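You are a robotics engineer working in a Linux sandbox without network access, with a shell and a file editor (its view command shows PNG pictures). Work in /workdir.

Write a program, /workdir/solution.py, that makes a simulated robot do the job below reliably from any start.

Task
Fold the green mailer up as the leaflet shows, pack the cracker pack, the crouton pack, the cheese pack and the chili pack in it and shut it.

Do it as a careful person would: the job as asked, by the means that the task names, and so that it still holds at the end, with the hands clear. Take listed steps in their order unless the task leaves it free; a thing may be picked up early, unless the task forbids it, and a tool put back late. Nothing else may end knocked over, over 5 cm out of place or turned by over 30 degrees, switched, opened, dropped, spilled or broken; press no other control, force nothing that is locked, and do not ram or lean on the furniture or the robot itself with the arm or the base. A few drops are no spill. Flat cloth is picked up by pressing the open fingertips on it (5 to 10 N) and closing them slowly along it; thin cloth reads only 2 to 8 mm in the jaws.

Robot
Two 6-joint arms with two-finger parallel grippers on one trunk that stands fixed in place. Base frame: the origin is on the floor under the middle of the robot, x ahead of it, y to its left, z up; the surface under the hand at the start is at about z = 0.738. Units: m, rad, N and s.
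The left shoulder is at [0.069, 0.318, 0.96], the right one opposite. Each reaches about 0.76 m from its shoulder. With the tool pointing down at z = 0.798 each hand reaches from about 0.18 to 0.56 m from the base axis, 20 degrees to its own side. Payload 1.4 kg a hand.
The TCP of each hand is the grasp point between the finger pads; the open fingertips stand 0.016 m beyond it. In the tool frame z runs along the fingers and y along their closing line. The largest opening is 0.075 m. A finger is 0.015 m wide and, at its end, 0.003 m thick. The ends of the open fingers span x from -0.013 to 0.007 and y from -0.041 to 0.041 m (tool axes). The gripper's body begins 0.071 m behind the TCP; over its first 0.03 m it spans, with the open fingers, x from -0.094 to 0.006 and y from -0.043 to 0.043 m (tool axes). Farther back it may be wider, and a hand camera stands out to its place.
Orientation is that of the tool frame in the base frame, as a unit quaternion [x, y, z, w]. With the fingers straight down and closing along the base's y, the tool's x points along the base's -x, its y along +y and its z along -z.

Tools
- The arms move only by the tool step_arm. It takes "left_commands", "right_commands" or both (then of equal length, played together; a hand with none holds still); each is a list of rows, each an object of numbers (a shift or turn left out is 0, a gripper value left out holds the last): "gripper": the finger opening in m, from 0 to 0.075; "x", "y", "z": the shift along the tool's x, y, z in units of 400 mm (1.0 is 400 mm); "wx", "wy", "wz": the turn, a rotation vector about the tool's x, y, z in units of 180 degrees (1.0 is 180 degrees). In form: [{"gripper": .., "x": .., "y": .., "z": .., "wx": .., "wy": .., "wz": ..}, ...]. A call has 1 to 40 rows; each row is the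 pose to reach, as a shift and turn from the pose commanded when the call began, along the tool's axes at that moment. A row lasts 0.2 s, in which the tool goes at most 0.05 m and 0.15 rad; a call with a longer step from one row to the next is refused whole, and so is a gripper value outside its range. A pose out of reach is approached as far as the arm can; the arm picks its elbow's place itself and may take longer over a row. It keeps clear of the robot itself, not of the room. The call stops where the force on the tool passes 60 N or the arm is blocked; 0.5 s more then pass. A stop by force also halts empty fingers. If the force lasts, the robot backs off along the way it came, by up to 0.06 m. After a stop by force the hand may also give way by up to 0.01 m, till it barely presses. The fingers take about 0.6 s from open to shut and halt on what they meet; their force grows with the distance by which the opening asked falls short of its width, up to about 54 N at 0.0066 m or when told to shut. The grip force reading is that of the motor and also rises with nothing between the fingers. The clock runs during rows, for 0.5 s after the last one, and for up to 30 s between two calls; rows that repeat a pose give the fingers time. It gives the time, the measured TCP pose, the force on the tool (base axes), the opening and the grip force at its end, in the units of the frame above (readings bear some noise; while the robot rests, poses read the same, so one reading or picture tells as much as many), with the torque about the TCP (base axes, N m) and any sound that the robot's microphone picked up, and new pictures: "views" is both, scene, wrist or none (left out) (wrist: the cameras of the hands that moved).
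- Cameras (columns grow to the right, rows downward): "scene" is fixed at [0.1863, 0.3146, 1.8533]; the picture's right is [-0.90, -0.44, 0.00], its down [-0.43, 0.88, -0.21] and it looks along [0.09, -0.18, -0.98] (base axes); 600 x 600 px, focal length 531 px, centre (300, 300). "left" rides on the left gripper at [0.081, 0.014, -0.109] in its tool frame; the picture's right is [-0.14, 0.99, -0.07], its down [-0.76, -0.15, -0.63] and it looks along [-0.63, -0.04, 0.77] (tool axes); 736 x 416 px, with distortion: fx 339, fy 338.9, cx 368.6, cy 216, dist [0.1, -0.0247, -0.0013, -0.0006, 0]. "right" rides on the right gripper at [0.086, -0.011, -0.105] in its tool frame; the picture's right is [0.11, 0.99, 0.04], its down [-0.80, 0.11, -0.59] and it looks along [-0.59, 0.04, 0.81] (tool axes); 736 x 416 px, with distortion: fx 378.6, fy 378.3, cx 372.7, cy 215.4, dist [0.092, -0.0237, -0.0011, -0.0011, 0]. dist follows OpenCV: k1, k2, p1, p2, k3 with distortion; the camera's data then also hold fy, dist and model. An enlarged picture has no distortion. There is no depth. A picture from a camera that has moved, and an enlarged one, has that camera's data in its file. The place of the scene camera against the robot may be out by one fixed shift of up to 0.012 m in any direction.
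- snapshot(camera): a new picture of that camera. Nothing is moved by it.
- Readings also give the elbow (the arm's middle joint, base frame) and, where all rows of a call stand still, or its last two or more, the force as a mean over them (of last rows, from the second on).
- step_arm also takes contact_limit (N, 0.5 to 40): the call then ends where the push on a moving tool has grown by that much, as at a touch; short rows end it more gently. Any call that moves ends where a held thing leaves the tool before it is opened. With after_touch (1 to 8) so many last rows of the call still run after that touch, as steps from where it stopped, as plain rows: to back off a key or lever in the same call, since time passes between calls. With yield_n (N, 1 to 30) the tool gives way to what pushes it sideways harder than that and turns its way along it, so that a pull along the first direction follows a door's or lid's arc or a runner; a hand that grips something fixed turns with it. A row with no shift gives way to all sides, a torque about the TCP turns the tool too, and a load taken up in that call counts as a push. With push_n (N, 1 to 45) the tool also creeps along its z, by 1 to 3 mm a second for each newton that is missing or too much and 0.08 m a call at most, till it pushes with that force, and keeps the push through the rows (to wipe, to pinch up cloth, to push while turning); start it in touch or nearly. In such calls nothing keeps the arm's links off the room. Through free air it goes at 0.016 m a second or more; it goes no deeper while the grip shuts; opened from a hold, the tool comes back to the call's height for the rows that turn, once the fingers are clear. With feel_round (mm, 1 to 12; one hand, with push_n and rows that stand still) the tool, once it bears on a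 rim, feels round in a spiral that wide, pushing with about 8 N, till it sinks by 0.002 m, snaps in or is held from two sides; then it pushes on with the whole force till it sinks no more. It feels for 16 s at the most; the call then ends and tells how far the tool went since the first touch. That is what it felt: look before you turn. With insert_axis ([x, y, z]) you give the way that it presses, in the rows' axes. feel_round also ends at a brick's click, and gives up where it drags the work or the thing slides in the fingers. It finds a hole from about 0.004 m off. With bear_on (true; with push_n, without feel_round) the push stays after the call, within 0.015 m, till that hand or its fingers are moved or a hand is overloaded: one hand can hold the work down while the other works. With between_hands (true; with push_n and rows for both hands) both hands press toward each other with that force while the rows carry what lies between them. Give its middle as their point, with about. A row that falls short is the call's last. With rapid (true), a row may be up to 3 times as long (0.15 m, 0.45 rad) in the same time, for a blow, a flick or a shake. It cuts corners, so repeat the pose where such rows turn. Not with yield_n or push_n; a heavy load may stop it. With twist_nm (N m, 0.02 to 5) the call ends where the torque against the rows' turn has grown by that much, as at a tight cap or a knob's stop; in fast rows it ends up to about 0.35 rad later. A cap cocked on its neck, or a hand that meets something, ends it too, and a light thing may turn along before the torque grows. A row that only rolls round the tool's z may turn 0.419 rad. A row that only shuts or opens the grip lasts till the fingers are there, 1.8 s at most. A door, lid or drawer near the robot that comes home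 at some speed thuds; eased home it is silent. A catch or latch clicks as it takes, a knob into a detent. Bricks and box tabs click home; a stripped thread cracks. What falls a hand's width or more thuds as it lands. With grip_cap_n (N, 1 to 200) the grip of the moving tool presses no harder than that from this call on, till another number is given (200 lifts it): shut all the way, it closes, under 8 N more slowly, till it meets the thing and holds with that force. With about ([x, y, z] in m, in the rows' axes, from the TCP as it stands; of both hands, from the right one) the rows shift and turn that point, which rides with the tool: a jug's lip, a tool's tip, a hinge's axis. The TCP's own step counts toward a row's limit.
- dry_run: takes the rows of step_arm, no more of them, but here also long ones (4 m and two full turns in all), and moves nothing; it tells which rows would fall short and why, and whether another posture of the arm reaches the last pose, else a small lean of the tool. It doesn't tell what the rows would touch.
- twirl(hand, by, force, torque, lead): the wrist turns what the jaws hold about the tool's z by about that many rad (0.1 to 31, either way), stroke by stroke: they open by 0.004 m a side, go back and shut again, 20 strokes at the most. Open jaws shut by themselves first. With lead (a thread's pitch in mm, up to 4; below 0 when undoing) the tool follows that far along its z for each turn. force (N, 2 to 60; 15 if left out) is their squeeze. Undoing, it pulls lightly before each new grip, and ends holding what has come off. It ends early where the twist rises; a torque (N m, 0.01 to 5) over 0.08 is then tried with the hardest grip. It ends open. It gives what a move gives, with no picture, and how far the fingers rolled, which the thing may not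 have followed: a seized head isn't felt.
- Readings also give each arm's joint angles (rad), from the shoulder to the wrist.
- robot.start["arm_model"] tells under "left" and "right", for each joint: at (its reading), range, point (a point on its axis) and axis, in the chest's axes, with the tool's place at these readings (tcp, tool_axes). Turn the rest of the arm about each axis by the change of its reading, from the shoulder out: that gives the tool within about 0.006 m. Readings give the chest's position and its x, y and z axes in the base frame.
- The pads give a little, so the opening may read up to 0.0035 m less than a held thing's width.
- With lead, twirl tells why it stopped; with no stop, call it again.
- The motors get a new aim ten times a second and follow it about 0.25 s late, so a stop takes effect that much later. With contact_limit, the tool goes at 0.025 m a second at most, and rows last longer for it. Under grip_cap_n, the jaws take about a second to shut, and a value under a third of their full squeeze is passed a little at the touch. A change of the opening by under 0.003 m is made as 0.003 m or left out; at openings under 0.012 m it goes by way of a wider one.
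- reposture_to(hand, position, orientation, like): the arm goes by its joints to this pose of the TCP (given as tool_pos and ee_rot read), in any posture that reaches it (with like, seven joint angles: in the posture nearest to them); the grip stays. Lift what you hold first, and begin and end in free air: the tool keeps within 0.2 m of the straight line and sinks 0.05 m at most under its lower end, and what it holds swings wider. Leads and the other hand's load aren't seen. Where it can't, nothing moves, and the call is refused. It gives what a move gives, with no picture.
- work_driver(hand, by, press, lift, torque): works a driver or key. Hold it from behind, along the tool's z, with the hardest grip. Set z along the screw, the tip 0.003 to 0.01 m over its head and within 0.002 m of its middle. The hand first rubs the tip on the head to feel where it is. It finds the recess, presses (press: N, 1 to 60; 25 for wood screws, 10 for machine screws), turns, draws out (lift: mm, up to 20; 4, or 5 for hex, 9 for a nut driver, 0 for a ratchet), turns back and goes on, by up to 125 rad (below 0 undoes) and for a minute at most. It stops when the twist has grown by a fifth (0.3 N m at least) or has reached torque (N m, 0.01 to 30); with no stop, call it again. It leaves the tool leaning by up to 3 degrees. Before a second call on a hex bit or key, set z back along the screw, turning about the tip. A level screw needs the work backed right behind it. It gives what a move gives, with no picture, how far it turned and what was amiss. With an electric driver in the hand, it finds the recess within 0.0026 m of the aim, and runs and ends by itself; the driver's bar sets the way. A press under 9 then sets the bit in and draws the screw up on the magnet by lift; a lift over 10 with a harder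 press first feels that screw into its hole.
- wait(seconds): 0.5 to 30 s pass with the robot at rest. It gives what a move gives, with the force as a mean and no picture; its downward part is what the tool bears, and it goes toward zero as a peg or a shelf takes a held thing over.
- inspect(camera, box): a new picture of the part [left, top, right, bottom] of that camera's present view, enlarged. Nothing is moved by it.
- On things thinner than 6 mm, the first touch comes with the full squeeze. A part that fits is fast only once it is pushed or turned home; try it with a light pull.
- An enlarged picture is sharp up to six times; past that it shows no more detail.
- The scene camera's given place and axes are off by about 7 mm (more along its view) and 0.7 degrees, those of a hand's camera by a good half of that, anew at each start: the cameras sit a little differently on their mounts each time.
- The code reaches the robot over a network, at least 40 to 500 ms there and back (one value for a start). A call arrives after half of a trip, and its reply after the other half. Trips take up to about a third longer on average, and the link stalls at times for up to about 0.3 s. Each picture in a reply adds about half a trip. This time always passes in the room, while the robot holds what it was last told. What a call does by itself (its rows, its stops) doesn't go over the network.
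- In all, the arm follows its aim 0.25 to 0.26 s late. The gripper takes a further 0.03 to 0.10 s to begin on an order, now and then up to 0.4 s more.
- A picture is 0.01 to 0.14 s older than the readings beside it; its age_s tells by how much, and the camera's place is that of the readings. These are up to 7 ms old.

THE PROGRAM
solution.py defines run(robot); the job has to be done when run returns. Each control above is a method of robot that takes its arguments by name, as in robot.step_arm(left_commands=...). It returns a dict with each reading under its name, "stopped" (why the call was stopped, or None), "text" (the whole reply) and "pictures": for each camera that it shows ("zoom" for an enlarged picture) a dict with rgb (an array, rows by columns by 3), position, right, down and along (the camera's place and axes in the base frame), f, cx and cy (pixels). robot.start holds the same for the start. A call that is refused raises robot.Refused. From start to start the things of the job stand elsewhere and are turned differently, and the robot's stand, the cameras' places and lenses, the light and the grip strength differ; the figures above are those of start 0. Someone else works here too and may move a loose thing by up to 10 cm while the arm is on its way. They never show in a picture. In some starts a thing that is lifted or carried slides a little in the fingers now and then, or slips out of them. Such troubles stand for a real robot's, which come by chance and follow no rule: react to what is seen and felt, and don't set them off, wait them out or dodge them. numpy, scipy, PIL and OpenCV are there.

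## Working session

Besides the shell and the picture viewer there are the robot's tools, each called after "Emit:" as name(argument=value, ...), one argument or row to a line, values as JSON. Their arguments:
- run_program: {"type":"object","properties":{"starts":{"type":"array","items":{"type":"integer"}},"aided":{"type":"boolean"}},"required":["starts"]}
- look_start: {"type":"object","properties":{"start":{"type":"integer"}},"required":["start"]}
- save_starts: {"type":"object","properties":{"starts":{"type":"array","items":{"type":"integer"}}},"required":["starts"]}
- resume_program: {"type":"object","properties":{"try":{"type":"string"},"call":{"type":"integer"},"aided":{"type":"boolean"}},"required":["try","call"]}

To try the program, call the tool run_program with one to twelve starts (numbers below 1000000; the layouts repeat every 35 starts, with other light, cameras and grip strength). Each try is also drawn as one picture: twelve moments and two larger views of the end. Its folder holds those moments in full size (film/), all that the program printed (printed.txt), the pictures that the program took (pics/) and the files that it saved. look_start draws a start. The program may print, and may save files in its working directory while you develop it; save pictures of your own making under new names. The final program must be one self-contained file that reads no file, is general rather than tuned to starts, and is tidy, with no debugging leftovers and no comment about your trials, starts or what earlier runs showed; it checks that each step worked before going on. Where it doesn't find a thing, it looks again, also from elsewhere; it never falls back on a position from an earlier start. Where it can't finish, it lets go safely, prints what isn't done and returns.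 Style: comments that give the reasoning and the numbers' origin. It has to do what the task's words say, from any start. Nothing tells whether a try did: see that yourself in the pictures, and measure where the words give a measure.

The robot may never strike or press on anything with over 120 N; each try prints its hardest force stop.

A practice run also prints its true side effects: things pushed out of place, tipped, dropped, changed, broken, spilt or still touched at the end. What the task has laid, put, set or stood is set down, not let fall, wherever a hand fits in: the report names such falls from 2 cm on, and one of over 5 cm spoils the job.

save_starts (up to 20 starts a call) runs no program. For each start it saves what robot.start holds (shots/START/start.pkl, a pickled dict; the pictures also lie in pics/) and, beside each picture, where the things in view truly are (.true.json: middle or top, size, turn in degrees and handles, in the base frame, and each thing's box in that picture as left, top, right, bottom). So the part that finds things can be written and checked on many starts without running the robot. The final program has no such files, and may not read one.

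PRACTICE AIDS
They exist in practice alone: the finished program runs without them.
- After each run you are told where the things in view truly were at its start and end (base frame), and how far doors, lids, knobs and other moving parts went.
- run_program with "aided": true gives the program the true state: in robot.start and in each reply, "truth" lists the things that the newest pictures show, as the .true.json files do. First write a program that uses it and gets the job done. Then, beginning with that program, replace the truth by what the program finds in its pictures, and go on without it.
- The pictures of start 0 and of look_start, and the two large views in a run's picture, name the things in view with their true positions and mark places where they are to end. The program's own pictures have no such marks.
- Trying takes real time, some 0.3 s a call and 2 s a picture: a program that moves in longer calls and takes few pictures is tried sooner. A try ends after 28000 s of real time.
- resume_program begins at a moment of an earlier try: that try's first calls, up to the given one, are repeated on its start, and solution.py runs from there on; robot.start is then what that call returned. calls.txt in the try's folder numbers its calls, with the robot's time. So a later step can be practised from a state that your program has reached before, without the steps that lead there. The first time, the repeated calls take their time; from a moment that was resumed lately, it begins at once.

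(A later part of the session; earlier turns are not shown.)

```bash
cd /workdir && cat src/d_fold.py
```

```text
# ---------------------------------------------------------------- folding

# Postures of the hand that holds: its lean, how far that is toward the lid, and its roll.
LOW, LEANING, HIGH, STEEP, OUTWARD = (50, 0, 0), (40, 0, 0), (29, 0, 0), (20, 0, 90), (37, 0, 90)
BOARD_GRIP = 50


class Crease:
    """The circle about a crease, in the mailer's frame: out along the flat panel, then up."""

    def __init__(self, centre, out, length, up=UP):
        self.centre, self.out, self.up = np.array(centre, float), np.array(out, float), up
        self.length = length

    def along(self, angle):
        return cos(angle) * self.out + sin(angle) * self.up

    def at(self, angle, radius, behind=0.0):
        return self.centre + radius * self.along(angle) - behind * self.along(angle + 90)

    def angle_of(self, point):
        way = point - self.centre
        return (heading((way @ self.out, way @ self.up)) + 90) % 360 - 90

    def push(self, angle, radius, rest=0.0):
        """The force that folds it this far from where it rests. A new crease is a spring for 13
        degrees, a folded one for more; past that it yields at 1.2 N mm per mm of its length."""
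        share = np.clip((angle - rest) / (13 + 0.8 * rest), 0, 1)
        return 1.2 * self.length / radius * share * self.along(angle + 90)


def front_crease(x):
    return Crease((x, -64, 1.5), (0, -1, 0), 200)


class Folder(Bench):
    """Folds the tray. Card springs back by nearly half, so what has to stand by itself is
    folded well past its place; and the light blank is held down for every fold."""

    def look(self, sides=(LEFT, RIGHT), target=None, also=(), **ranges):
        """Measures where the mailer stands and the named creases, each within its range."""
        self.withdraw(target, sides)
        return self.measure([self.rig.view(side) for side in sides], also, **ranges)

    def measure(self, views, also=(), **ranges):
        ranges = {name.replace("_", " "): span for name, span in ranges.items()}
        angles = [dict(zip(ranges, values)) for values in product(
            *(np.arange(low, high + 1, 3.0 * len(ranges)) for low, high in ranges.values()))]

        def fit(mailer):
            mailer = mailer.scanned(views, angles, 4).fitted(views, STANCE + tuple(ranges) + also, (8, 4))
            return mailer.scanned(views, angles, 2).fitted(views, STANCE + tuple(ranges) + also, (4, 2))

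        fits = [fit(self.mailer)]
        # A true fit leaves a doubt of 0.1 at most. With more, the mailer may have been moved.
        if fits[0].doubt(views) > 0.13:
            stances = [{name: self.mailer[name] + d for name, d in zip(STANCE, by)}
                       for by in product(range(-120, 121, 30), range(-120, 121, 30), range(-40, 41, 20))]
            fits.append(fit(self.mailer.scanned(views, stances, 12).fitted(views, STANCE, (12, 8))))
        self.mailer = min(fits, key=lambda mailer: mailer.mismatch(views))
        return views

    def square(self, x):
        """The stance square before the robot at this distance, or as near as the table allows."""
        ahead, aside, _ = self.table.ahead
        return dict(x=max(x, 68 + (self.table.edge + 100 * abs(aside)) / ahead), y=0, yaw=-90)

    def hold_down(self, side, point, posture, press=20, tilt=0):
        """Presses the board down at this point, the hand leaning out of the other's way."""
        lean, toward, roll = side * np.array(posture)
        axes = rx(tilt) @ rz(toward) @ ry(lean) @ downward(roll - toward - 90)
        for _ in range(4):
            aim = self.mailer.aim((*point, BOARD), axes, pace=10)
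            self.come_down(side, *[replace(aim, force=-f * UP) for f in (0, 3, press)], height=110)
            self.look([-side])
            if np.linalg.norm(self.mailer.at(*point, BOARD) - aim.tip) < 20:
                return
            self.let_go(side)
            self.look()
        raise Trouble("the mailer won't stay under the hand that holds it")

    def pinch(self, side):
        """Shuts the fingers where they are; tells whether there is board between them."""
        arm = self.arms[side]
        self.rig.go(side, *[replace(arm.aim, grip=0)] * 2, grip_cap_n=BOARD_GRIP)
        return 0.8 < arm.width < 8

    def let_go(self, side):
        arm = self.arms[side]
        if 0.8 < arm.width < 20:
            eased = Aim(*arm.place())
            self.rig.go(side, eased, replace(eased, grip=25))
        if arm.aim.tip[2] < self.mailer["z"] + 150:
            self.lift_off(side, 110 * UP)
        self.withdraw(sides=[side])

    def braced(self, side, *aims, **options):
        """Leads a hand through its aims while the other, which holds the mailer, pushes back:
        the mailer slides under less than a third of the force that presses it down."""
        hold = self.arms[-side].aim
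        backing = [replace(hold, force=hold.force * UP - aim.force * (0.7, 0.7, 0)) for aim in aims]
        return self.rig.move({side: aims, -side: backing}, **options)

    def grip(self, side, aim_at, lead=0, **ranges):
        """Grips a raised panel at aim_at(), coming the last lead mm along the fingers. After a
        miss, it measures the mailer anew."""
        for _ in range(3):
            ready = replace(aim_at(), grip=36 + lead / 4, pace=10)
            before = ready.shifted(-lead * ready.axes[:, 2])
            self.come_down(side, before, ready, height=65 - lead / 2)
            if self.pinch(side):
                return
            self.rig.go(side, ready, before)
            self.let_go(side)
            self.look([side], **ranges)
        raise Trouble("the mailer won't be gripped")

    def prise(self, side, crease, radius, rest, axes):
        """Lifts a panel that lies (nearly) flat, so that it keeps a gap to get under.

        No finger fits under it. The jaws open, and the outer finger's pad, which grips twice as
        well as its back, pushes on the edge toward the crease and takes it up by friction."""
        def aim(angle, push=6.0, down=0.0, back=0):
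            force = bool(push) * crease.push(angle, radius, rest) - push * crease.along(angle)
            return self.mailer.aim(crease.at(angle, radius + back) - pad - depth * UP, axes,
                                   force - down * UP, grip=74, pace=6)

        axes = turn(np.radians(5) * np.cross(UP, crease.out)) @ axes   # the other finger clears
        pad = 37 * axes[:, 1] * np.sign(axes[:, 1] @ crease.out)
        depth = crease.at(rest, radius)[2]
        self.come_down(side, *[aim(rest, 0, 2.5, 7)] * 3, height=45)
        self.braced(side, *[aim(rest, down=down) for down in (2.5, 1, 1)],
                    *map(aim, np.arange(rest + 4, 50, 4)), aim(50), aim(50, 0))
        self.lift_off(side, self.mailer.axes @ (35 * crease.out + 30 * UP))

    def tip_up(self, side, crease, angle):
        """Starts a crease that is too stiff to be prised. The other hand holds the panel down,
        and this one, which grips the mailer, tips all the rest up about the crease."""
        def aim(tilt, share=0):
            spin = turn(np.radians(tilt) * self.mailer.axes @ np.cross(crease.out, UP))
            return replace(level, tip=pivot + spin @ (level.tip - pivot), axes=spin @ level.axes,
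                           force=self.mailer.axes @ crease.push(tilt, lever) * share)

        level, pivot = self.arms[side].aim, self.mailer.at(*crease.centre)
        lever = (self.mailer.local(level.tip) - crease.centre) @ crease.out
        while angle > 35 and self.arms[side].margin(aim(angle, 1)) < 0:
            angle -= 2
        rest = 0.6 * (angle - 12)
        self.rig.go(side, *[aim(tilt, 1) for tilt in np.linspace(0, angle, 8)], *[aim(angle, 1)] * 4,
                    aim((angle + rest) / 2, 0.5), aim(rest + 3))
        self.lift_off(-side, self.mailer.axes @ (70 * -side, 0, 70))
        self.rig.go(side, *map(aim, np.linspace(rest, 0, 4)))
        for hand in (-side, side):
            self.let_go(hand)

    def fold_over(self, side, crease, radius, axes, opening, rest, goal):
        """Pushes a panel that stands off the table over to the goal: with the side of the shut
        fingers or, if they have an opening, with the outer one's pad."""
        def aim(a, point, force, pace):
            grip = opening * np.interp(a, (45, 95), (1, 0.4))
            return self.mailer.aim(point - (grip / 2 or -3) * crease.out, axes, force, grip=grip, pace=pace)

        def under(a, back=0):
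            """The fingertip hangs past the edge, and pushes against it while it could slip."""
            against = np.interp(a, (35, 65), (2 + crease.length / radius, 0)) * (rest < 45)
            force = crease.push(a, radius, rest) - against * crease.along(a)
            return aim(a, crease.at(a, radius) + (1 + back) * crease.out + depth * axes[:, 2],
                       force * (not back), 10)

        def over(a, gain=1.0):
            return aim(a, crease.at(a, lever, 1.5), gain * crease.push(a, lever, rest), 8)

        lever = radius - 16
        depth = min(crease.at(rest, radius)[2], 16)
        before = under(rest, 9 + 0.2 * rest)
        self.come_down(side, before, before, *map(under, np.arange(rest, 85, 10)),
                       *[over(a, 0.8) for a in np.linspace(95, goal, 6)], height=45)
        # The arm is a soft spring, so the force is trimmed till the fingertip is where it belongs.
        gain = 0.8
        for _ in range(3):
            reached = crease.angle_of(self.mailer.local(self.arms[side].place()[0]))
            lag = np.radians(crease.angle_of(self.mailer.local(over(goal).tip)) - reached) * lever
            gain = np.clip(gain + 0.3 * lag / np.linalg.norm(crease.push(goal, lever)), 0, 3)
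            self.rig.go(side, *[over(goal, gain)] * 5)
        self.rig.go(side, *[over(a, gain * share) for a, share in ((goal - 20, 0.6), (100, 0.2))],
                    under(70, 12), under(70, 20).shifted(35 * UP, pace=30))

    def stand_up(self, name, side, fold, wanted, goals, also=(), target=None):
        """Folds a panel of the held blank, by fold(rest, goal), till it stands at the wanted
        angle by itself. If the farthest goal leaves it short, the next steps draw it upright."""
        goal = goals[0]
        for _ in range(10):
            rest = self.mailer[name]
            if rest >= (wanted if goal < goals[1] else 58):
                self.let_go(-side)
                return
            if rest > 58:
                goal = min(goal + 1.6 * (wanted + 3 - rest), goals[1])
            fold(rest, goal)
            self.look([side], target, also, **{name: (0, 110)})
        raise Trouble(f"the {name} won't stay folded")

    def back_ear(self, side):
        def fold(rest, goal):
            # From 11 degrees on, its edge stands high enough for a fingertip to pass under.
            if rest > 11:
                self.fold_over(side, crease, 59.5, ry(15 * side) @ axes, 0, rest, goal)
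            else:
                self.prise(side, crease, 59.5, max(rest, 0), axes)

        crease = Crease((100 * side, 86, 1.5), (side, 0, 0), 59)
        # On a far table the hands reach only if they lean toward the robot.
        tilt = np.interp(self.mailer["x"], (380, 500), (0, 31))
        axes = rx(tilt) @ downward(-90)
        # The second time, the holding hand has to keep clear of the ear that stands already.
        self.hold_down(-side, *(((0, 86), LEANING) if side == LEFT else ((-55, 86), STEEP)), tilt=tilt)
        self.stand_up(SIDE_NAME[side] + " back ear", side, fold, 80, (155, 168),
                      target=self.mailer.at(*crease.at(100, 60)))

    def ear_aim(self, side, angle, lean, press=0, **more):
        """The grip on a back ear with the back wall at this angle, leaning toward the robot."""
        # The grip's middle is 56 mm from the crease, 52 degrees ahead of the wall.
        crease = Crease((100 * side, 64, 1.5), (0, 1, 0), 200)
        axes = rx(lean) @ downward(-90)
        tip = crease.at(angle + 52, 56) + axes @ (4, 0, 12)
        return self.mailer.aim(tip, axes, -press * UP, pace=7, **more)

    def ear_lean(self, angle):
        """The least lean at which both hands reach, and keep their sloping side off the lid."""
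        for lean in np.arange(max(angle - 56, -15), 28, 3):
            if all(arm.margin(self.ear_aim(side, angle, lean).shifted(up * UP)) > 0.1
                   for side, arm in self.arms.items() for up in (0, 110)):
                break
        return lean

    def grip_wall(self, side, out, lean, press):
        """Holds the front wall upright: pushed outward even lightly, it would lose some fold."""
        def aim(angle=None, down=0):
            angle = angle or self.mailer["front wall"]
            axes = rx(90 - angle) @ ry(lean * side) @ downward(90 * side - 90)
            return self.mailer.aim(front_crease(out * side).at(angle, 37), axes, -down * UP, pace=10)

        self.grip(side, aim, front_wall=(40, 110))
        self.rig.go(side, aim(88), aim(88, press))

    def start_crease(self, name, side, crease, hold, take, angle):
        """Tips the mailer up by the hand on this side till the panel stays raised. It keeps 0.6
        of what it is folded past 12 degrees; half of it will do, less 3 for the soft arm."""
        for more in (0, 4, 7):
            self.hold_down(-side, *hold)
            take()
            self.tip_up(side, crease, angle + more)
            self.look(**{name: (0, 50)})
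            if self.mailer[name] > (angle - 12) / 2 - 4:
                return
        raise Trouble(f"the {name} won't come off the table")

    def front_wall(self):
        self.start_crease("front wall", LEFT, Crease((0, -64, 1.5), (0, 1, 0), 200), ((25, -80), OUTWARD),
                          partial(self.grip, LEFT, lambda: self.ear_aim(LEFT, 0, self.ear_lean(0))), 54)
        # With the jaws open, the hand stays 40 mm farther from the robot's chest.
        fold = partial(self.fold_over, LEFT, front_crease(-40), 62.4, ry(-25) @ downward(180), 74)
        self.hold_down(RIGHT, (8, 5), HIGH, 24)
        # Past 137 degrees its ears would meet the flat side walls.
        self.stand_up("front wall", LEFT, fold, 75, (135, 137))

    def front_ear(self, side):
        """Sweeps the ear round against the standing wall, which the other hand grips."""
        def sweep(rest, goal):
            def aim(angle, share=1.0):
                return self.mailer.aim(crease.at(angle, 42, 5), axes,
                                       share * crease.push(angle, 42, rest), pace=9)

            stands, wall = self.mailer["front wall"], front_crease(100 * side)
            crease = Crease(wall.at(stands, 20), (side, 0, 0), 59, wall.along(stands + 90))
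            # Leaning outward by 43 degrees sets the fingers' sloping edge upright.
            axes = rx(90 - stands) @ ry(43 * side) @ downward(90 * side - 90)
            self.come_down(side, aim(rest - 30), *map(aim, np.linspace(rest - 20, goal, 14)), height=75)
            self.rig.go(side, *[aim(goal)] * 10)
            self.rig.go(side, *[aim(a, (a - 80) / 100) for a in np.linspace(goal, 60, 6)],
                        aim(50).shifted(75 * UP, force=0 * UP, pace=30))

        self.grip_wall(-side, 25, 32, 10)
        self.mailer["front wall"] = 88
        self.look([side], also=("front wall",))
        self.stand_up(SIDE_NAME[side] + " front ear", side, sweep, 80, (152, 180), ("front wall",))
        self.look(also=("front wall",))

    def lift_side(self, side):
        self.square_up(35, min(self.mailer["x"], WORK_X), ())    # never toward the leaflet
        self.start_crease(SIDE_NAME[side] + " outer wall", -side,
                          Crease((103.2 * side, 0, 1.5), (-side, 0, 0), 130), ((130 * side, 20), LOW, 18),
                          partial(self.grip_wall, -side, 50, 40, 0), 45)

    def back_wall(self):
        """Both hands turn the back wall up by its ears, and the right one stays to hold it: with
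        its ears in, this wall can't be folded past upright. False if an ear escaped them."""
        angle = start = min(self.mailer["back wall"], 80)
        while angle < 86:
            # A stroke turns the hands to a lean of 38 degrees, midway between front ears and lid.
            lean = self.ear_lean(angle)
            for side, arm in self.arms.items():
                ready = self.ear_aim(side, angle, lean, grip=30)
                if angle == start:
                    self.come_down(side, ready, height=45)
                else:
                    loose = replace(arm.aim, force=0 * UP)
                    self.rig.go(side, loose, replace(loose, grip=30), ready, ready)
                if not self.pinch(side):
                    return False
                self.rig.go(side, self.ear_aim(side, angle, lean, 4))
            turns = np.linspace(0, min(38 - lean, 88 - angle), 6)
            if angle > 30:      # once the lid is off the table, they draw the mailer straight
                self.mailer.update(self.square(WORK_X))
            self.rig.move({side: [self.ear_aim(side, angle + a, lean + a, 4) for a in turns]
                           for side in self.arms})
            angle, lean = angle + turns[-1], lean + turns[-1]
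        # In a light grip the ears can turn, so they come down on the floor and don't tip it.
        for press, cap in ((6, 12), (4, BOARD_GRIP)):
            self.rig.move({side: [self.ear_aim(side, 91, lean + 93 - angle, press)] * 4
                           for side in self.arms}, grip_cap_n=cap)
        pinned = self.pin_ears()
        self.let_go(LEFT)
        self.look([LEFT], back_wall=(40, 95), front_wall=(70, 95))
        return pinned and self.mailer["back wall"] > 70

    def ease_back(self, side, crease, gauge, start):
        """Turns a hand about the crease till the angle gauge(tip, axes) is 4 degrees less than at
        the joint readings start. Friction swallows small moves, so it goes by the readings."""
        arm, pivot = self.arms[side], self.mailer.at(*crease.centre)
        for _ in range(12):
            lack = wrap(gauge(*arm.place(start)) - 4 - gauge(*arm.place()))
            if abs(lack) < 0.8:
                break
            spin = turn(np.radians(np.clip(lack, -2, 2)) * self.mailer.axes @ np.cross(crease.out, UP))
            self.rig.go(side, *[replace(arm.aim, tip=pivot + spin @ (arm.aim.tip - pivot),
                                        axes=arm.aim.axes if arm.aim.grip else spin @ arm.aim.axes)] * 2)

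    def pin_ears(self):
        """The right hand holds both walls: its rail bears the front ear down, and its fingertips
        grip the back one. A side wall closes only between walls at 85 to 90 degrees, so each is
        turned till its ears stand on the floor, at 92, and eased back from there."""
        def aim(angle, press):
            # The rail's edge lies on the ear 18 mm from the wall: 63 mm from the wall's crease
            # and 17 degrees ahead of it.
            axes = rx(53) @ downward(-90)
            return self.mailer.aim(front.at(angle + 17, 63) - axes @ RAIL, axes,
                                   -press * front.along(min(angle, 90) + 10), grip=30, pace=5, at=RAIL)

        def by_rail(tip, axes):
            return front.angle_of(self.mailer.local(tip + axes @ RAIL))

        def by_grip(_, axes):
            return back.angle_of(back.centre + axes[:, 2] @ self.mailer.axes)

        front, back = front_crease(99), Crease((-100, 64, 1.5), (0, 1, 0), 200)
        arm, stands, upright = self.arms[RIGHT], self.mailer["front wall"], self.arms[LEFT].read
        loose = replace(arm.aim, force=0 * UP)
        self.rig.go(RIGHT, loose, replace(loose, grip=30), aim(stands, 0).shifted(8 * UP),
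                    aim(stands, 7), aim(stands, 7), aim(98, 7), aim(98, 7))
        self.ease_back(RIGHT, front, by_rail, arm.read)
        self.ease_back(LEFT, back, by_grip, upright)
        return self.pinch(RIGHT)

    def roll_side(self, side):
        """Raises the outer wall, rolls the inner one over the ears and squeezes its tabs home.

        The shut hand comes under the flap tilted, and opens as it lifts, so that its upper finger
        folds the inner wall over. Then it turns upright about the lower finger, which backs the
        outer wall, and slides down."""
        def aim(out, up, tilt, grip, inward, down, **more):
            axes = ry(tilt * side) @ rx(47) @ downward(-90)      # leaning clear of the lid
            tip = np.array([side * (103.2 + out), 25, up]) + side * grip / 2 * axes[:, 1]
            return self.mailer.aim(tip, axes, (-side * inward, 0, -down), grip=grip, pace=7, **more)

        def bear(opening, press):
            return aim(opening / 2 - 3.4 if opening < 10 else 2, 12, 0, opening, 0, press, at=RAIL)

        path = [aim(*row) for row in (
            (160, 12, 50, 0, 0, 0), (112, 12, 50, 0, 0.5, 0), (90, 55, 50, 0, 1, -0.8),
            (65, 62, 50, 36, 1.5, -0.5), (45, 50, 50, 60, 2, 0), (2, 48, 50, 60, 2.5, 1.5),
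            (2, 48, 35, 50, 2.5, 2.5), (2, 46, 20, 45, 2, 3.5), (2, 35, 10, 42, 1.5, 3.5),
            (2, 20, 0, 42, 1.5, 2))]
        clicks = self.rig.clicks
        self.come_down(side, path[0], height=80)
        self.braced(side, *path)
        for press in (22, 27, 32):
            self.braced(side, *[bear(42, press)] * 3, *[bear(opening, 15) for opening in (36, 30, 24, 18, 0, 0, 0, 0)], *[bear(0, 4)] * 3, grip_cap_n=BOARD_GRIP)
            self.braced(side, *[bear(0, press + 3)] * 4, *[bear(20, press + 3)] * 3, grip_cap_n=4)
            if self.rig.clicks > clicks:
                self.rig.go(side, bear(0, 10), bear(0, 10), grip_cap_n=BOARD_GRIP)
                self.mailer.update({f"{SIDE_NAME[side]} {part}": 90 for part in (
                    "outer wall", "wall top", "inner wall", "front ear", "back ear")})
                return True
        self.braced(side, *path[::-1])
        self.lift_off(side, 90 * UP)
        return False

    def loose_walls(self, *sides):
        return tuple(f"{SIDE_NAME[side]} {part}" for side in sides
                     for part in ("outer wall", "wall top", "inner wall"))

    def left_wall(self):
        """Sets the back wall up and locks it with the left wall, on which the left hand stays."""
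        for _ in range(3):
            self.look(also=self.loose_walls(LEFT, RIGHT) + ("front wall",), back_wall=(0, 75))
            if self.back_wall() and self.roll_side(LEFT):
                self.mailer.update({"front wall": 88, "back wall": 88})
                self.let_go(RIGHT)
                return
            for side in self.arms:
                self.let_go(side)
        raise Trouble("the left wall's tabs won't click home")

    def right_wall(self):
        for _ in range(3):
            self.look([RIGHT], also=self.loose_walls(RIGHT)[1:] + ("lid",), right_outer_wall=(0, 60))
            if self.roll_side(RIGHT):
                for side in self.arms:
                    self.let_go(side)
                self.look(also=("lid",))
                return
        raise Trouble("the right wall's tabs won't click home")

    def square_up(self, tolerance, x=WORK_X, also=("lid",)):
        """Draws the mailer back into place by its front wall, if a corner is that far off."""
        def aim(mailer, **more):
            return mailer.aim((-35, -64, 42), ry(-32) @ downward(180), pace=8, **more)

        for _ in range(3):
            goal = self.mailer.but(self.square(x))
            if all(np.linalg.norm(goal.at(end, 64, 0) - self.mailer.at(end, 64, 0)) < tolerance
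                   for end in (-100, 100)):
                return
            self.come_down(LEFT, aim(self.mailer, grip=36), height=55)
            if self.pinch(LEFT):
                self.rig.go(LEFT, aim(goal), aim(goal))
                self.mailer = goal
            self.let_go(LEFT)
            self.look(also=also)

    def fold_tray(self):
        self.back_ear(LEFT)
        self.back_ear(RIGHT)
        self.front_wall()
        self.front_ear(LEFT)
        self.front_ear(RIGHT)
        self.lift_side(LEFT)
        self.lift_side(RIGHT)
        self.left_wall()
        self.right_wall()
```

```bash
cd /workdir && cat src/e_pack.py src/f_shut.py
```

```text
# ---------------------------------------------------------------- packing

class Packer(Folder):
    """Lays the packs flat in the tray, their lengths along it: the larger two at the back and
    the smaller two before them. That leaves room at the walls for the lid's wings and flap."""

    def berth(self, pack, side, column, held_off):
        """The aim that sets the pack down, which is held this far off its middle.

        The hand leans toward the robot, or its wrist would meet the standing lid: in the back
        row by tilting the pack on its front edge. Neighbours are 8 mm apart."""
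        if pack["endwise"]:
            return self.mailer.aim((37 * column, held_off - 21, BOARD + 5), rx(20) @ downward(-90))
        x = (pack["length"] / 2 + 4) * column - held_off * side
        tip = (x, 57 - pack["width"], BOARD) + rx(20) @ (0, pack["width"] / 2, 5)
        return self.mailer.aim(tip, rx(20) @ ry(20 * side) @ downward(90 * side - 90))

    def held_off(self, side):
        """How far the middle of the pack, held level, lies from the fingertips toward the camera."""
        tip, axes = self.arms[side].place()
        for seen in packs_in(self.rig.view(side), tip[2] - 5):
            off = seen.at(0, 0, 5) - tip
            if np.linalg.norm(off) < 25:
                return off @ rz(heading(axes[:, 0]))[:, 0]
        return 0.0

    def stow(self, pack, column):
        """Carries the pack to its berth and marks it as stowed, unless it slips out on the way."""
        def hover(x, **more):
            tip = self.mailer.at(x, -25 * pack["endwise"], 88)
            return replace(self.berth(pack, side, column, 0), tip=tip, pace=25, **more)

        side, hold = self.pick(pack, [(20, pack["endwise"])])
        arm = self.arms[side]
        level = self.mailer.axes @ rx(0 if pack["endwise"] else -20) @ self.mailer.axes.T
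        beside = replace(hover(210 * side), axes=level @ hover(0).axes)
        rise = 80 if distance(pack, self.mailer) < 200 else 25
        if not self.carry(pack, side, arm.aim.shifted(rise * UP), replace(beside, swing=True), beside):
            return
        off = self.held_off(side)
        if not self.carry(pack, side, *[hover(40 * column)] * 2):
            return
        self.measure([self.rig.view(hand) for hand in self.arms])
        berth = self.berth(pack, side, column, off)
        if not self.carry(pack, side, hover(40 * column),
                          *[berth.shifted(self.mailer.axes @ (0, -6, 28), pace=15)] * 2):
            return
        self.rig.settle(side)
        self.set_down(side, berth, arm.width + 12)
        self.rig.go(side, hover(40 * column, grip=arm.aim.grip), hover(190 * side, grip=arm.aim.grip))
        pack["x"], pack["y"], _ = berth.tip + off * berth.axes[:, 0]
        pack.update(yaw=self.mailer["yaw"], stowed=True)

    def covers_floor(self, pack, views):
        """Whether some view shows mostly other than green board where the pack is to lie."""
        shapes = [pack.draw(view) * view.free for view in views]
        return any(np.sum(shape * (1 - view.mask)) > 0.55 * shape.sum() > 100
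                   for shape, view in zip(shapes, views))

    def put_in(self, pack, column):
        for _ in range(6):
            pack["stowed"] = False
            if not self.in_tray(pack):
                self.square_up(45)
            try:
                self.stow(pack, column)
            except Trouble:
                if self.load or not self.in_tray(pack):
                    raise
                print("A pack slipped over the tray and can't be taken up again; it stays where it fell.")
                pack["fallen"] = True
            for side in self.arms:
                self.let_go(side)
            views = self.look(also=("lid",))
            if pack["fallen"] or pack["stowed"] and self.covers_floor(pack, views):
                return
        raise Trouble("a pack won't stay in the fingers")

    def pack_up(self):
        self.packs.sort(key=lambda pack: -pack["length"] * pack["width"])
        for endwise, row in enumerate((self.packs[:2], self.packs[2:])):
            for column, pack in zip((LEFT, RIGHT), sorted(row, key=lambda pack: -pack["y"])):
                pack["endwise"] = endwise
                self.put_in(pack, column)


# ---------------------------------------------------------------- shutting

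RIM = 66.0                             # the height of the tray's walls
HINGE = Crease((0, 64, 64.6), UP, 184, np.array([0.0, -1.0, 0.0]))      # of the lid
SHUT_X = 460       # any nearer, the hands that turn the lid would bring their cameras to the chest


def flap_edge(lid, flap):
    """The middle of the tuck flap's free edge at these angles."""
    return HINGE.at(lid, 124.6) + 58 * HINGE.along(lid + flap)


def flat_on(lean):
    """Axes of the left hand that turn its fingers' flat side to the tray, leaning off it."""
    return rx(lean) @ ry(-35) @ downward(180)


class Closer(Packer):
    """Shuts the lid with its wings and its tuck flap inside. The right hand holds the mailer,
    and the left one works near it, or the mailer would swivel."""

    def wing_aim(self, side, wing, lid, press=0, **more):
        """The aim that grips a wing by its corner. The hand stands 38 degrees off the crease, which
        its sloping side must not cross, and leans 77 at most, or its camera meets the table."""
        folded = rx(lid) @ rz(-side * wing)
        axes = folded @ ry(min(38, 77 - lid) * side) @ downward(90 * side - 90)
        tip = HINGE.centre + (92.2 * side, 0, 0) + folded @ (40 * side, 0, 90) + axes @ (3, 0, 10)
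        return self.mailer.aim(tip, axes, -press * UP, pace=6, **more)

    def take_wing(self, side):
        name = SIDE_NAME[side] + " lid wing"
        self.grip(side, lambda: self.wing_aim(side, self.mailer[name], self.mailer["lid"]),
                  lid=(0, 40), **{name: (0, 90)})
        return self.mailer[name]

    def leave_wing(self, side):
        eased = Aim(*self.arms[side].place(), pace=8)
        self.rig.go(side, eased, replace(eased, grip=20))
        self.rig.go(side, *[eased.shifted(self.mailer.axes @ by, grip=20) for by in (
            (0, -32, 10), (50 * side, -32, 15), (110 * side, -20, 70))])

    def wings_in(self):
        """Both hands fold the wings and by them bring the lid half down, where they enter the
        tray. The right one stays, as the lid would spring up again."""
        def both(*rows, **options):
            self.rig.move({side: [self.wing_aim(side, max(wing, start[side]), *row) for wing, *row in rows]
                           for side in self.arms}, **options)

        for _ in range(3):
            self.square_up(20)
            start = {side: self.take_wing(side) for side in (RIGHT, LEFT)}
            both(*[(wing, 0, 0.5) for wing in np.linspace(0, 95, 9)])
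            self.mailer.update({"left lid wing": 89, "right lid wing": 89}, **self.square(SHUT_X))
            both((95, 0), (95, 0, 1), (95, 10, 2), (95, 20, 2), (95, 30, 3))
            # For the last of the way the grip is light, so that the wings can turn in it.
            both((95, 30, 3), (94, 40, 4), *[(92, 52, 5)] * 10, grip_cap_n=5)
            self.pinch(RIGHT)
            self.leave_wing(LEFT)
            self.look([LEFT], lid=(0, 70))
            # A wing that comes down on a wall stops the lid before 30 degrees.
            if self.mailer["lid"] > 36:
                return
            self.leave_wing(RIGHT)
            self.look(lid=(0, 40), left_lid_wing=(30, 90), right_lid_wing=(30, 90))
        raise Trouble("the lid's wings won't enter the tray")

    def lid_aim(self, lid, press, x=60):
        """The right fingertips bear on the lid. Pushing straight down they would slide off it,
        and square to it they would shove the mailer away; so they push in between."""
        return self.mailer.aim(HINGE.at(lid, 98, 2) + (x, 0, 0), ry(40) @ downward(-90),
                               press * HINGE.along(150 + lid / 3), pace=5)

    def lower_lid(self):
        """Half open, the lid is too steep to be pressed on. So the left hand draws it down by
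        its flap, and only then hands it over to the right fingertips."""
        def aim(lid, press=0):
            slope = lid - max(lid - 46, 0) * 0.3      # a flap bent ahead would tip the mailer
            tip = HINGE.at(lid, 124.6) + 30 * HINGE.along(slope) + (-45, 0, 0)
            return self.mailer.aim(tip, rx(slope) @ ry(-25) @ downward(180), -press * UP, pace=6)

        self.grip(LEFT, lambda: aim(self.mailer["lid"] - 2), 52, lid=(30, 70))
        self.leave_wing(RIGHT)
        self.rig.go(LEFT, *[aim(lid, 3) for lid in np.linspace(self.mailer["lid"], 70, 4)])
        self.look([RIGHT], lid=(50, 85))
        self.come_down(RIGHT, *[self.lid_aim(self.mailer["lid"] - 2, f) for f in (0, 3, 3)], height=75)
        loose = Aim(*self.arms[LEFT].place(), pace=10)
        self.rig.go(LEFT, loose, replace(loose, grip=50), loose.shifted(-52 * loose.axes[:, 2], grip=50),
                    loose.shifted(self.mailer.axes @ (-100, -45, 60), grip=50, pace=25))

    def bend_flap(self):
        """The right hand presses the lid home, and the left one bends the flap down over the
        front wall, which breaks its crease."""
        def aim(angle, share=1.3):      # an unbroken crease takes more than it yields at
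            return self.mailer.aim(edge.at(angle, 40, 4), flat_on(10), share * edge.push(angle, 40), pace=6)

        edge = Crease((35, -65.5, 64), (0, -1, 0), 175, -UP)
        self.rig.go(RIGHT, *[self.lid_aim(a, 4) for a in np.linspace(self.mailer["lid"], 88, 4)],
                    *[self.lid_aim(90, 20)] * 3)
        self.look([LEFT], lid=(60, 92))
        self.come_down(LEFT, aim(-18), height=60)
        self.braced(LEFT, *map(aim, np.linspace(0, 60, 6)), aim(60), aim(60), aim(40, 0.4), aim(0))
        self.rig.go(LEFT, aim(-18).shifted(self.mailer.axes @ (-80, -40, 70), pace=20))
        self.withdraw(sides=[LEFT])
        self.rig.go(RIGHT, self.lid_aim(88, 3), self.lid_aim(72, 1), self.lid_aim(55, 0))
        self.let_go(RIGHT)

    def shoehorn(self):
        """Folds the flap under by its edge, with the side of the left fingers, and sets these just
        inside the front wall, where they will guide it down."""
        def aim(y, z, lean, push, lift=0.0):
            return self.mailer.aim((38, y, z), flat_on(lean), (0, push, lift), pace=5)

        rim = self.mailer.aim((99, 0, RIM), ry(40) @ downward(-90), pace=10)
        self.rig.go(RIGHT, rim.shifted(rim.axes @ (0, 0, -70), swing=True, pace=40))
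        self.come_down(RIGHT, *[replace(rim, force=-f * UP) for f in (0, 3, 25)], height=12)
        _, y, z = flap_edge(self.mailer["lid"], self.mailer["tuck flap"]) - (0, 4, 12)
        self.come_down(LEFT, aim(y - 18, z, 0, 0), height=60)
        # The crease yields at 3.7 N square to the flap's edge; end on, it takes more at first.
        push = 3.4
        self.braced(LEFT, aim(y, z, 0, 2), aim(y + 8, z - 2, 0, 5.5, -1), aim(-78, 82, 10, 4.2))
        for _ in range(4):
            self.braced(LEFT, *[aim(-50, 78, 17, push, 0.3)] * 2)
            lag = -50 - self.mailer.local(self.arms[LEFT].place()[0])[1]
            if lag < 2.5:
                break
            push += min(0.25 * lag, 2)
        self.braced(LEFT, aim(-50, 60, 17, push, -0.5), *[aim(-51, 48, 17, push - 1, -1.5)] * 2,
                    *[aim(-55, 48, 22, 0, -1)] * 3)
        self.lift_off(RIGHT, self.mailer.axes @ (40, 0, 100))

    def tuck_in(self):
        self.shoehorn()
        # At 72 degrees the flap is 20 mm down in the tray, and the fingers must make room.
        self.come_down(RIGHT, *[self.lid_aim(*row) for row in (
            (56, 0), (62, 4), (68, 6), (72, 7), (72, 7))], height=45)
        horn = self.arms[LEFT].aim
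        self.rig.go(LEFT, horn.shifted(self.mailer.axes @ (0, -12, 40), force=2 * UP),
                    horn.shifted(self.mailer.axes @ (-70, -35, 90), pace=25))
        self.rig.go(RIGHT, self.lid_aim(82, 7), *[self.lid_aim(90, 9)] * 3)
        self.let_go(RIGHT)

    def shut(self):
        self.wings_in()
        self.lower_lid()
        self.bend_flap()
        self.look(lid=(40, 85), tuck_flap=(5, 50))
        for _ in range(6):
            # The lid stays down past 80 degrees only if the flap is in the tray and holds it.
            tucked = self.mailer["lid"] > 80
            if tucked:
                self.come_down(RIGHT, *[self.lid_aim(a, f, 0) for a, f in (
                    (78, 0), (88, 4), (90, 15), (90, 15))], height=50)
                self.let_go(RIGHT)
            else:
                self.tuck_in()
            self.look(lid=(35, 95), tuck_flap=(20, 100))
            if tucked and self.mailer["lid"] > 87:
                return
        raise Trouble("the lid won't stay shut")


# ---------------------------------------------------------------- the job

class Job(Closer):
    def steps(self):
        return [("finding the mailer and the packs", self.survey),
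                ("laying the mailer out", self.lay_out),
                ("folding the mailer up", self.fold_tray),
                ("packing the four packs", self.pack_up),
                ("shutting the lid", self.shut)]

    def give_up(self):
        """Puts back what is held and takes the hands away, as far as they can still be moved."""
        for side in self.arms:
            with suppress(Trouble, self.rig.robot.Refused):
                if self.load and self.load[0] == side:
                    home = self.load[1]
                    self.rig.go(side, self.arms[side].aim.shifted(80 * UP), home.shifted(80 * UP, swing=True))
                    self.set_down(side, home, 75)
                self.let_go(side)


def run(robot):
    job = Job(robot)
    steps = job.steps()
    for done, (_, step) in enumerate(steps):
        try:
            step()
        except (Trouble, robot.Refused) as trouble:
            job.give_up()
            print(f"Stopped, as {trouble}. Not done: {', '.join(what for what, _ in steps[done:])}.")
            return
    print("The mailer is folded, packed and shut.")
```

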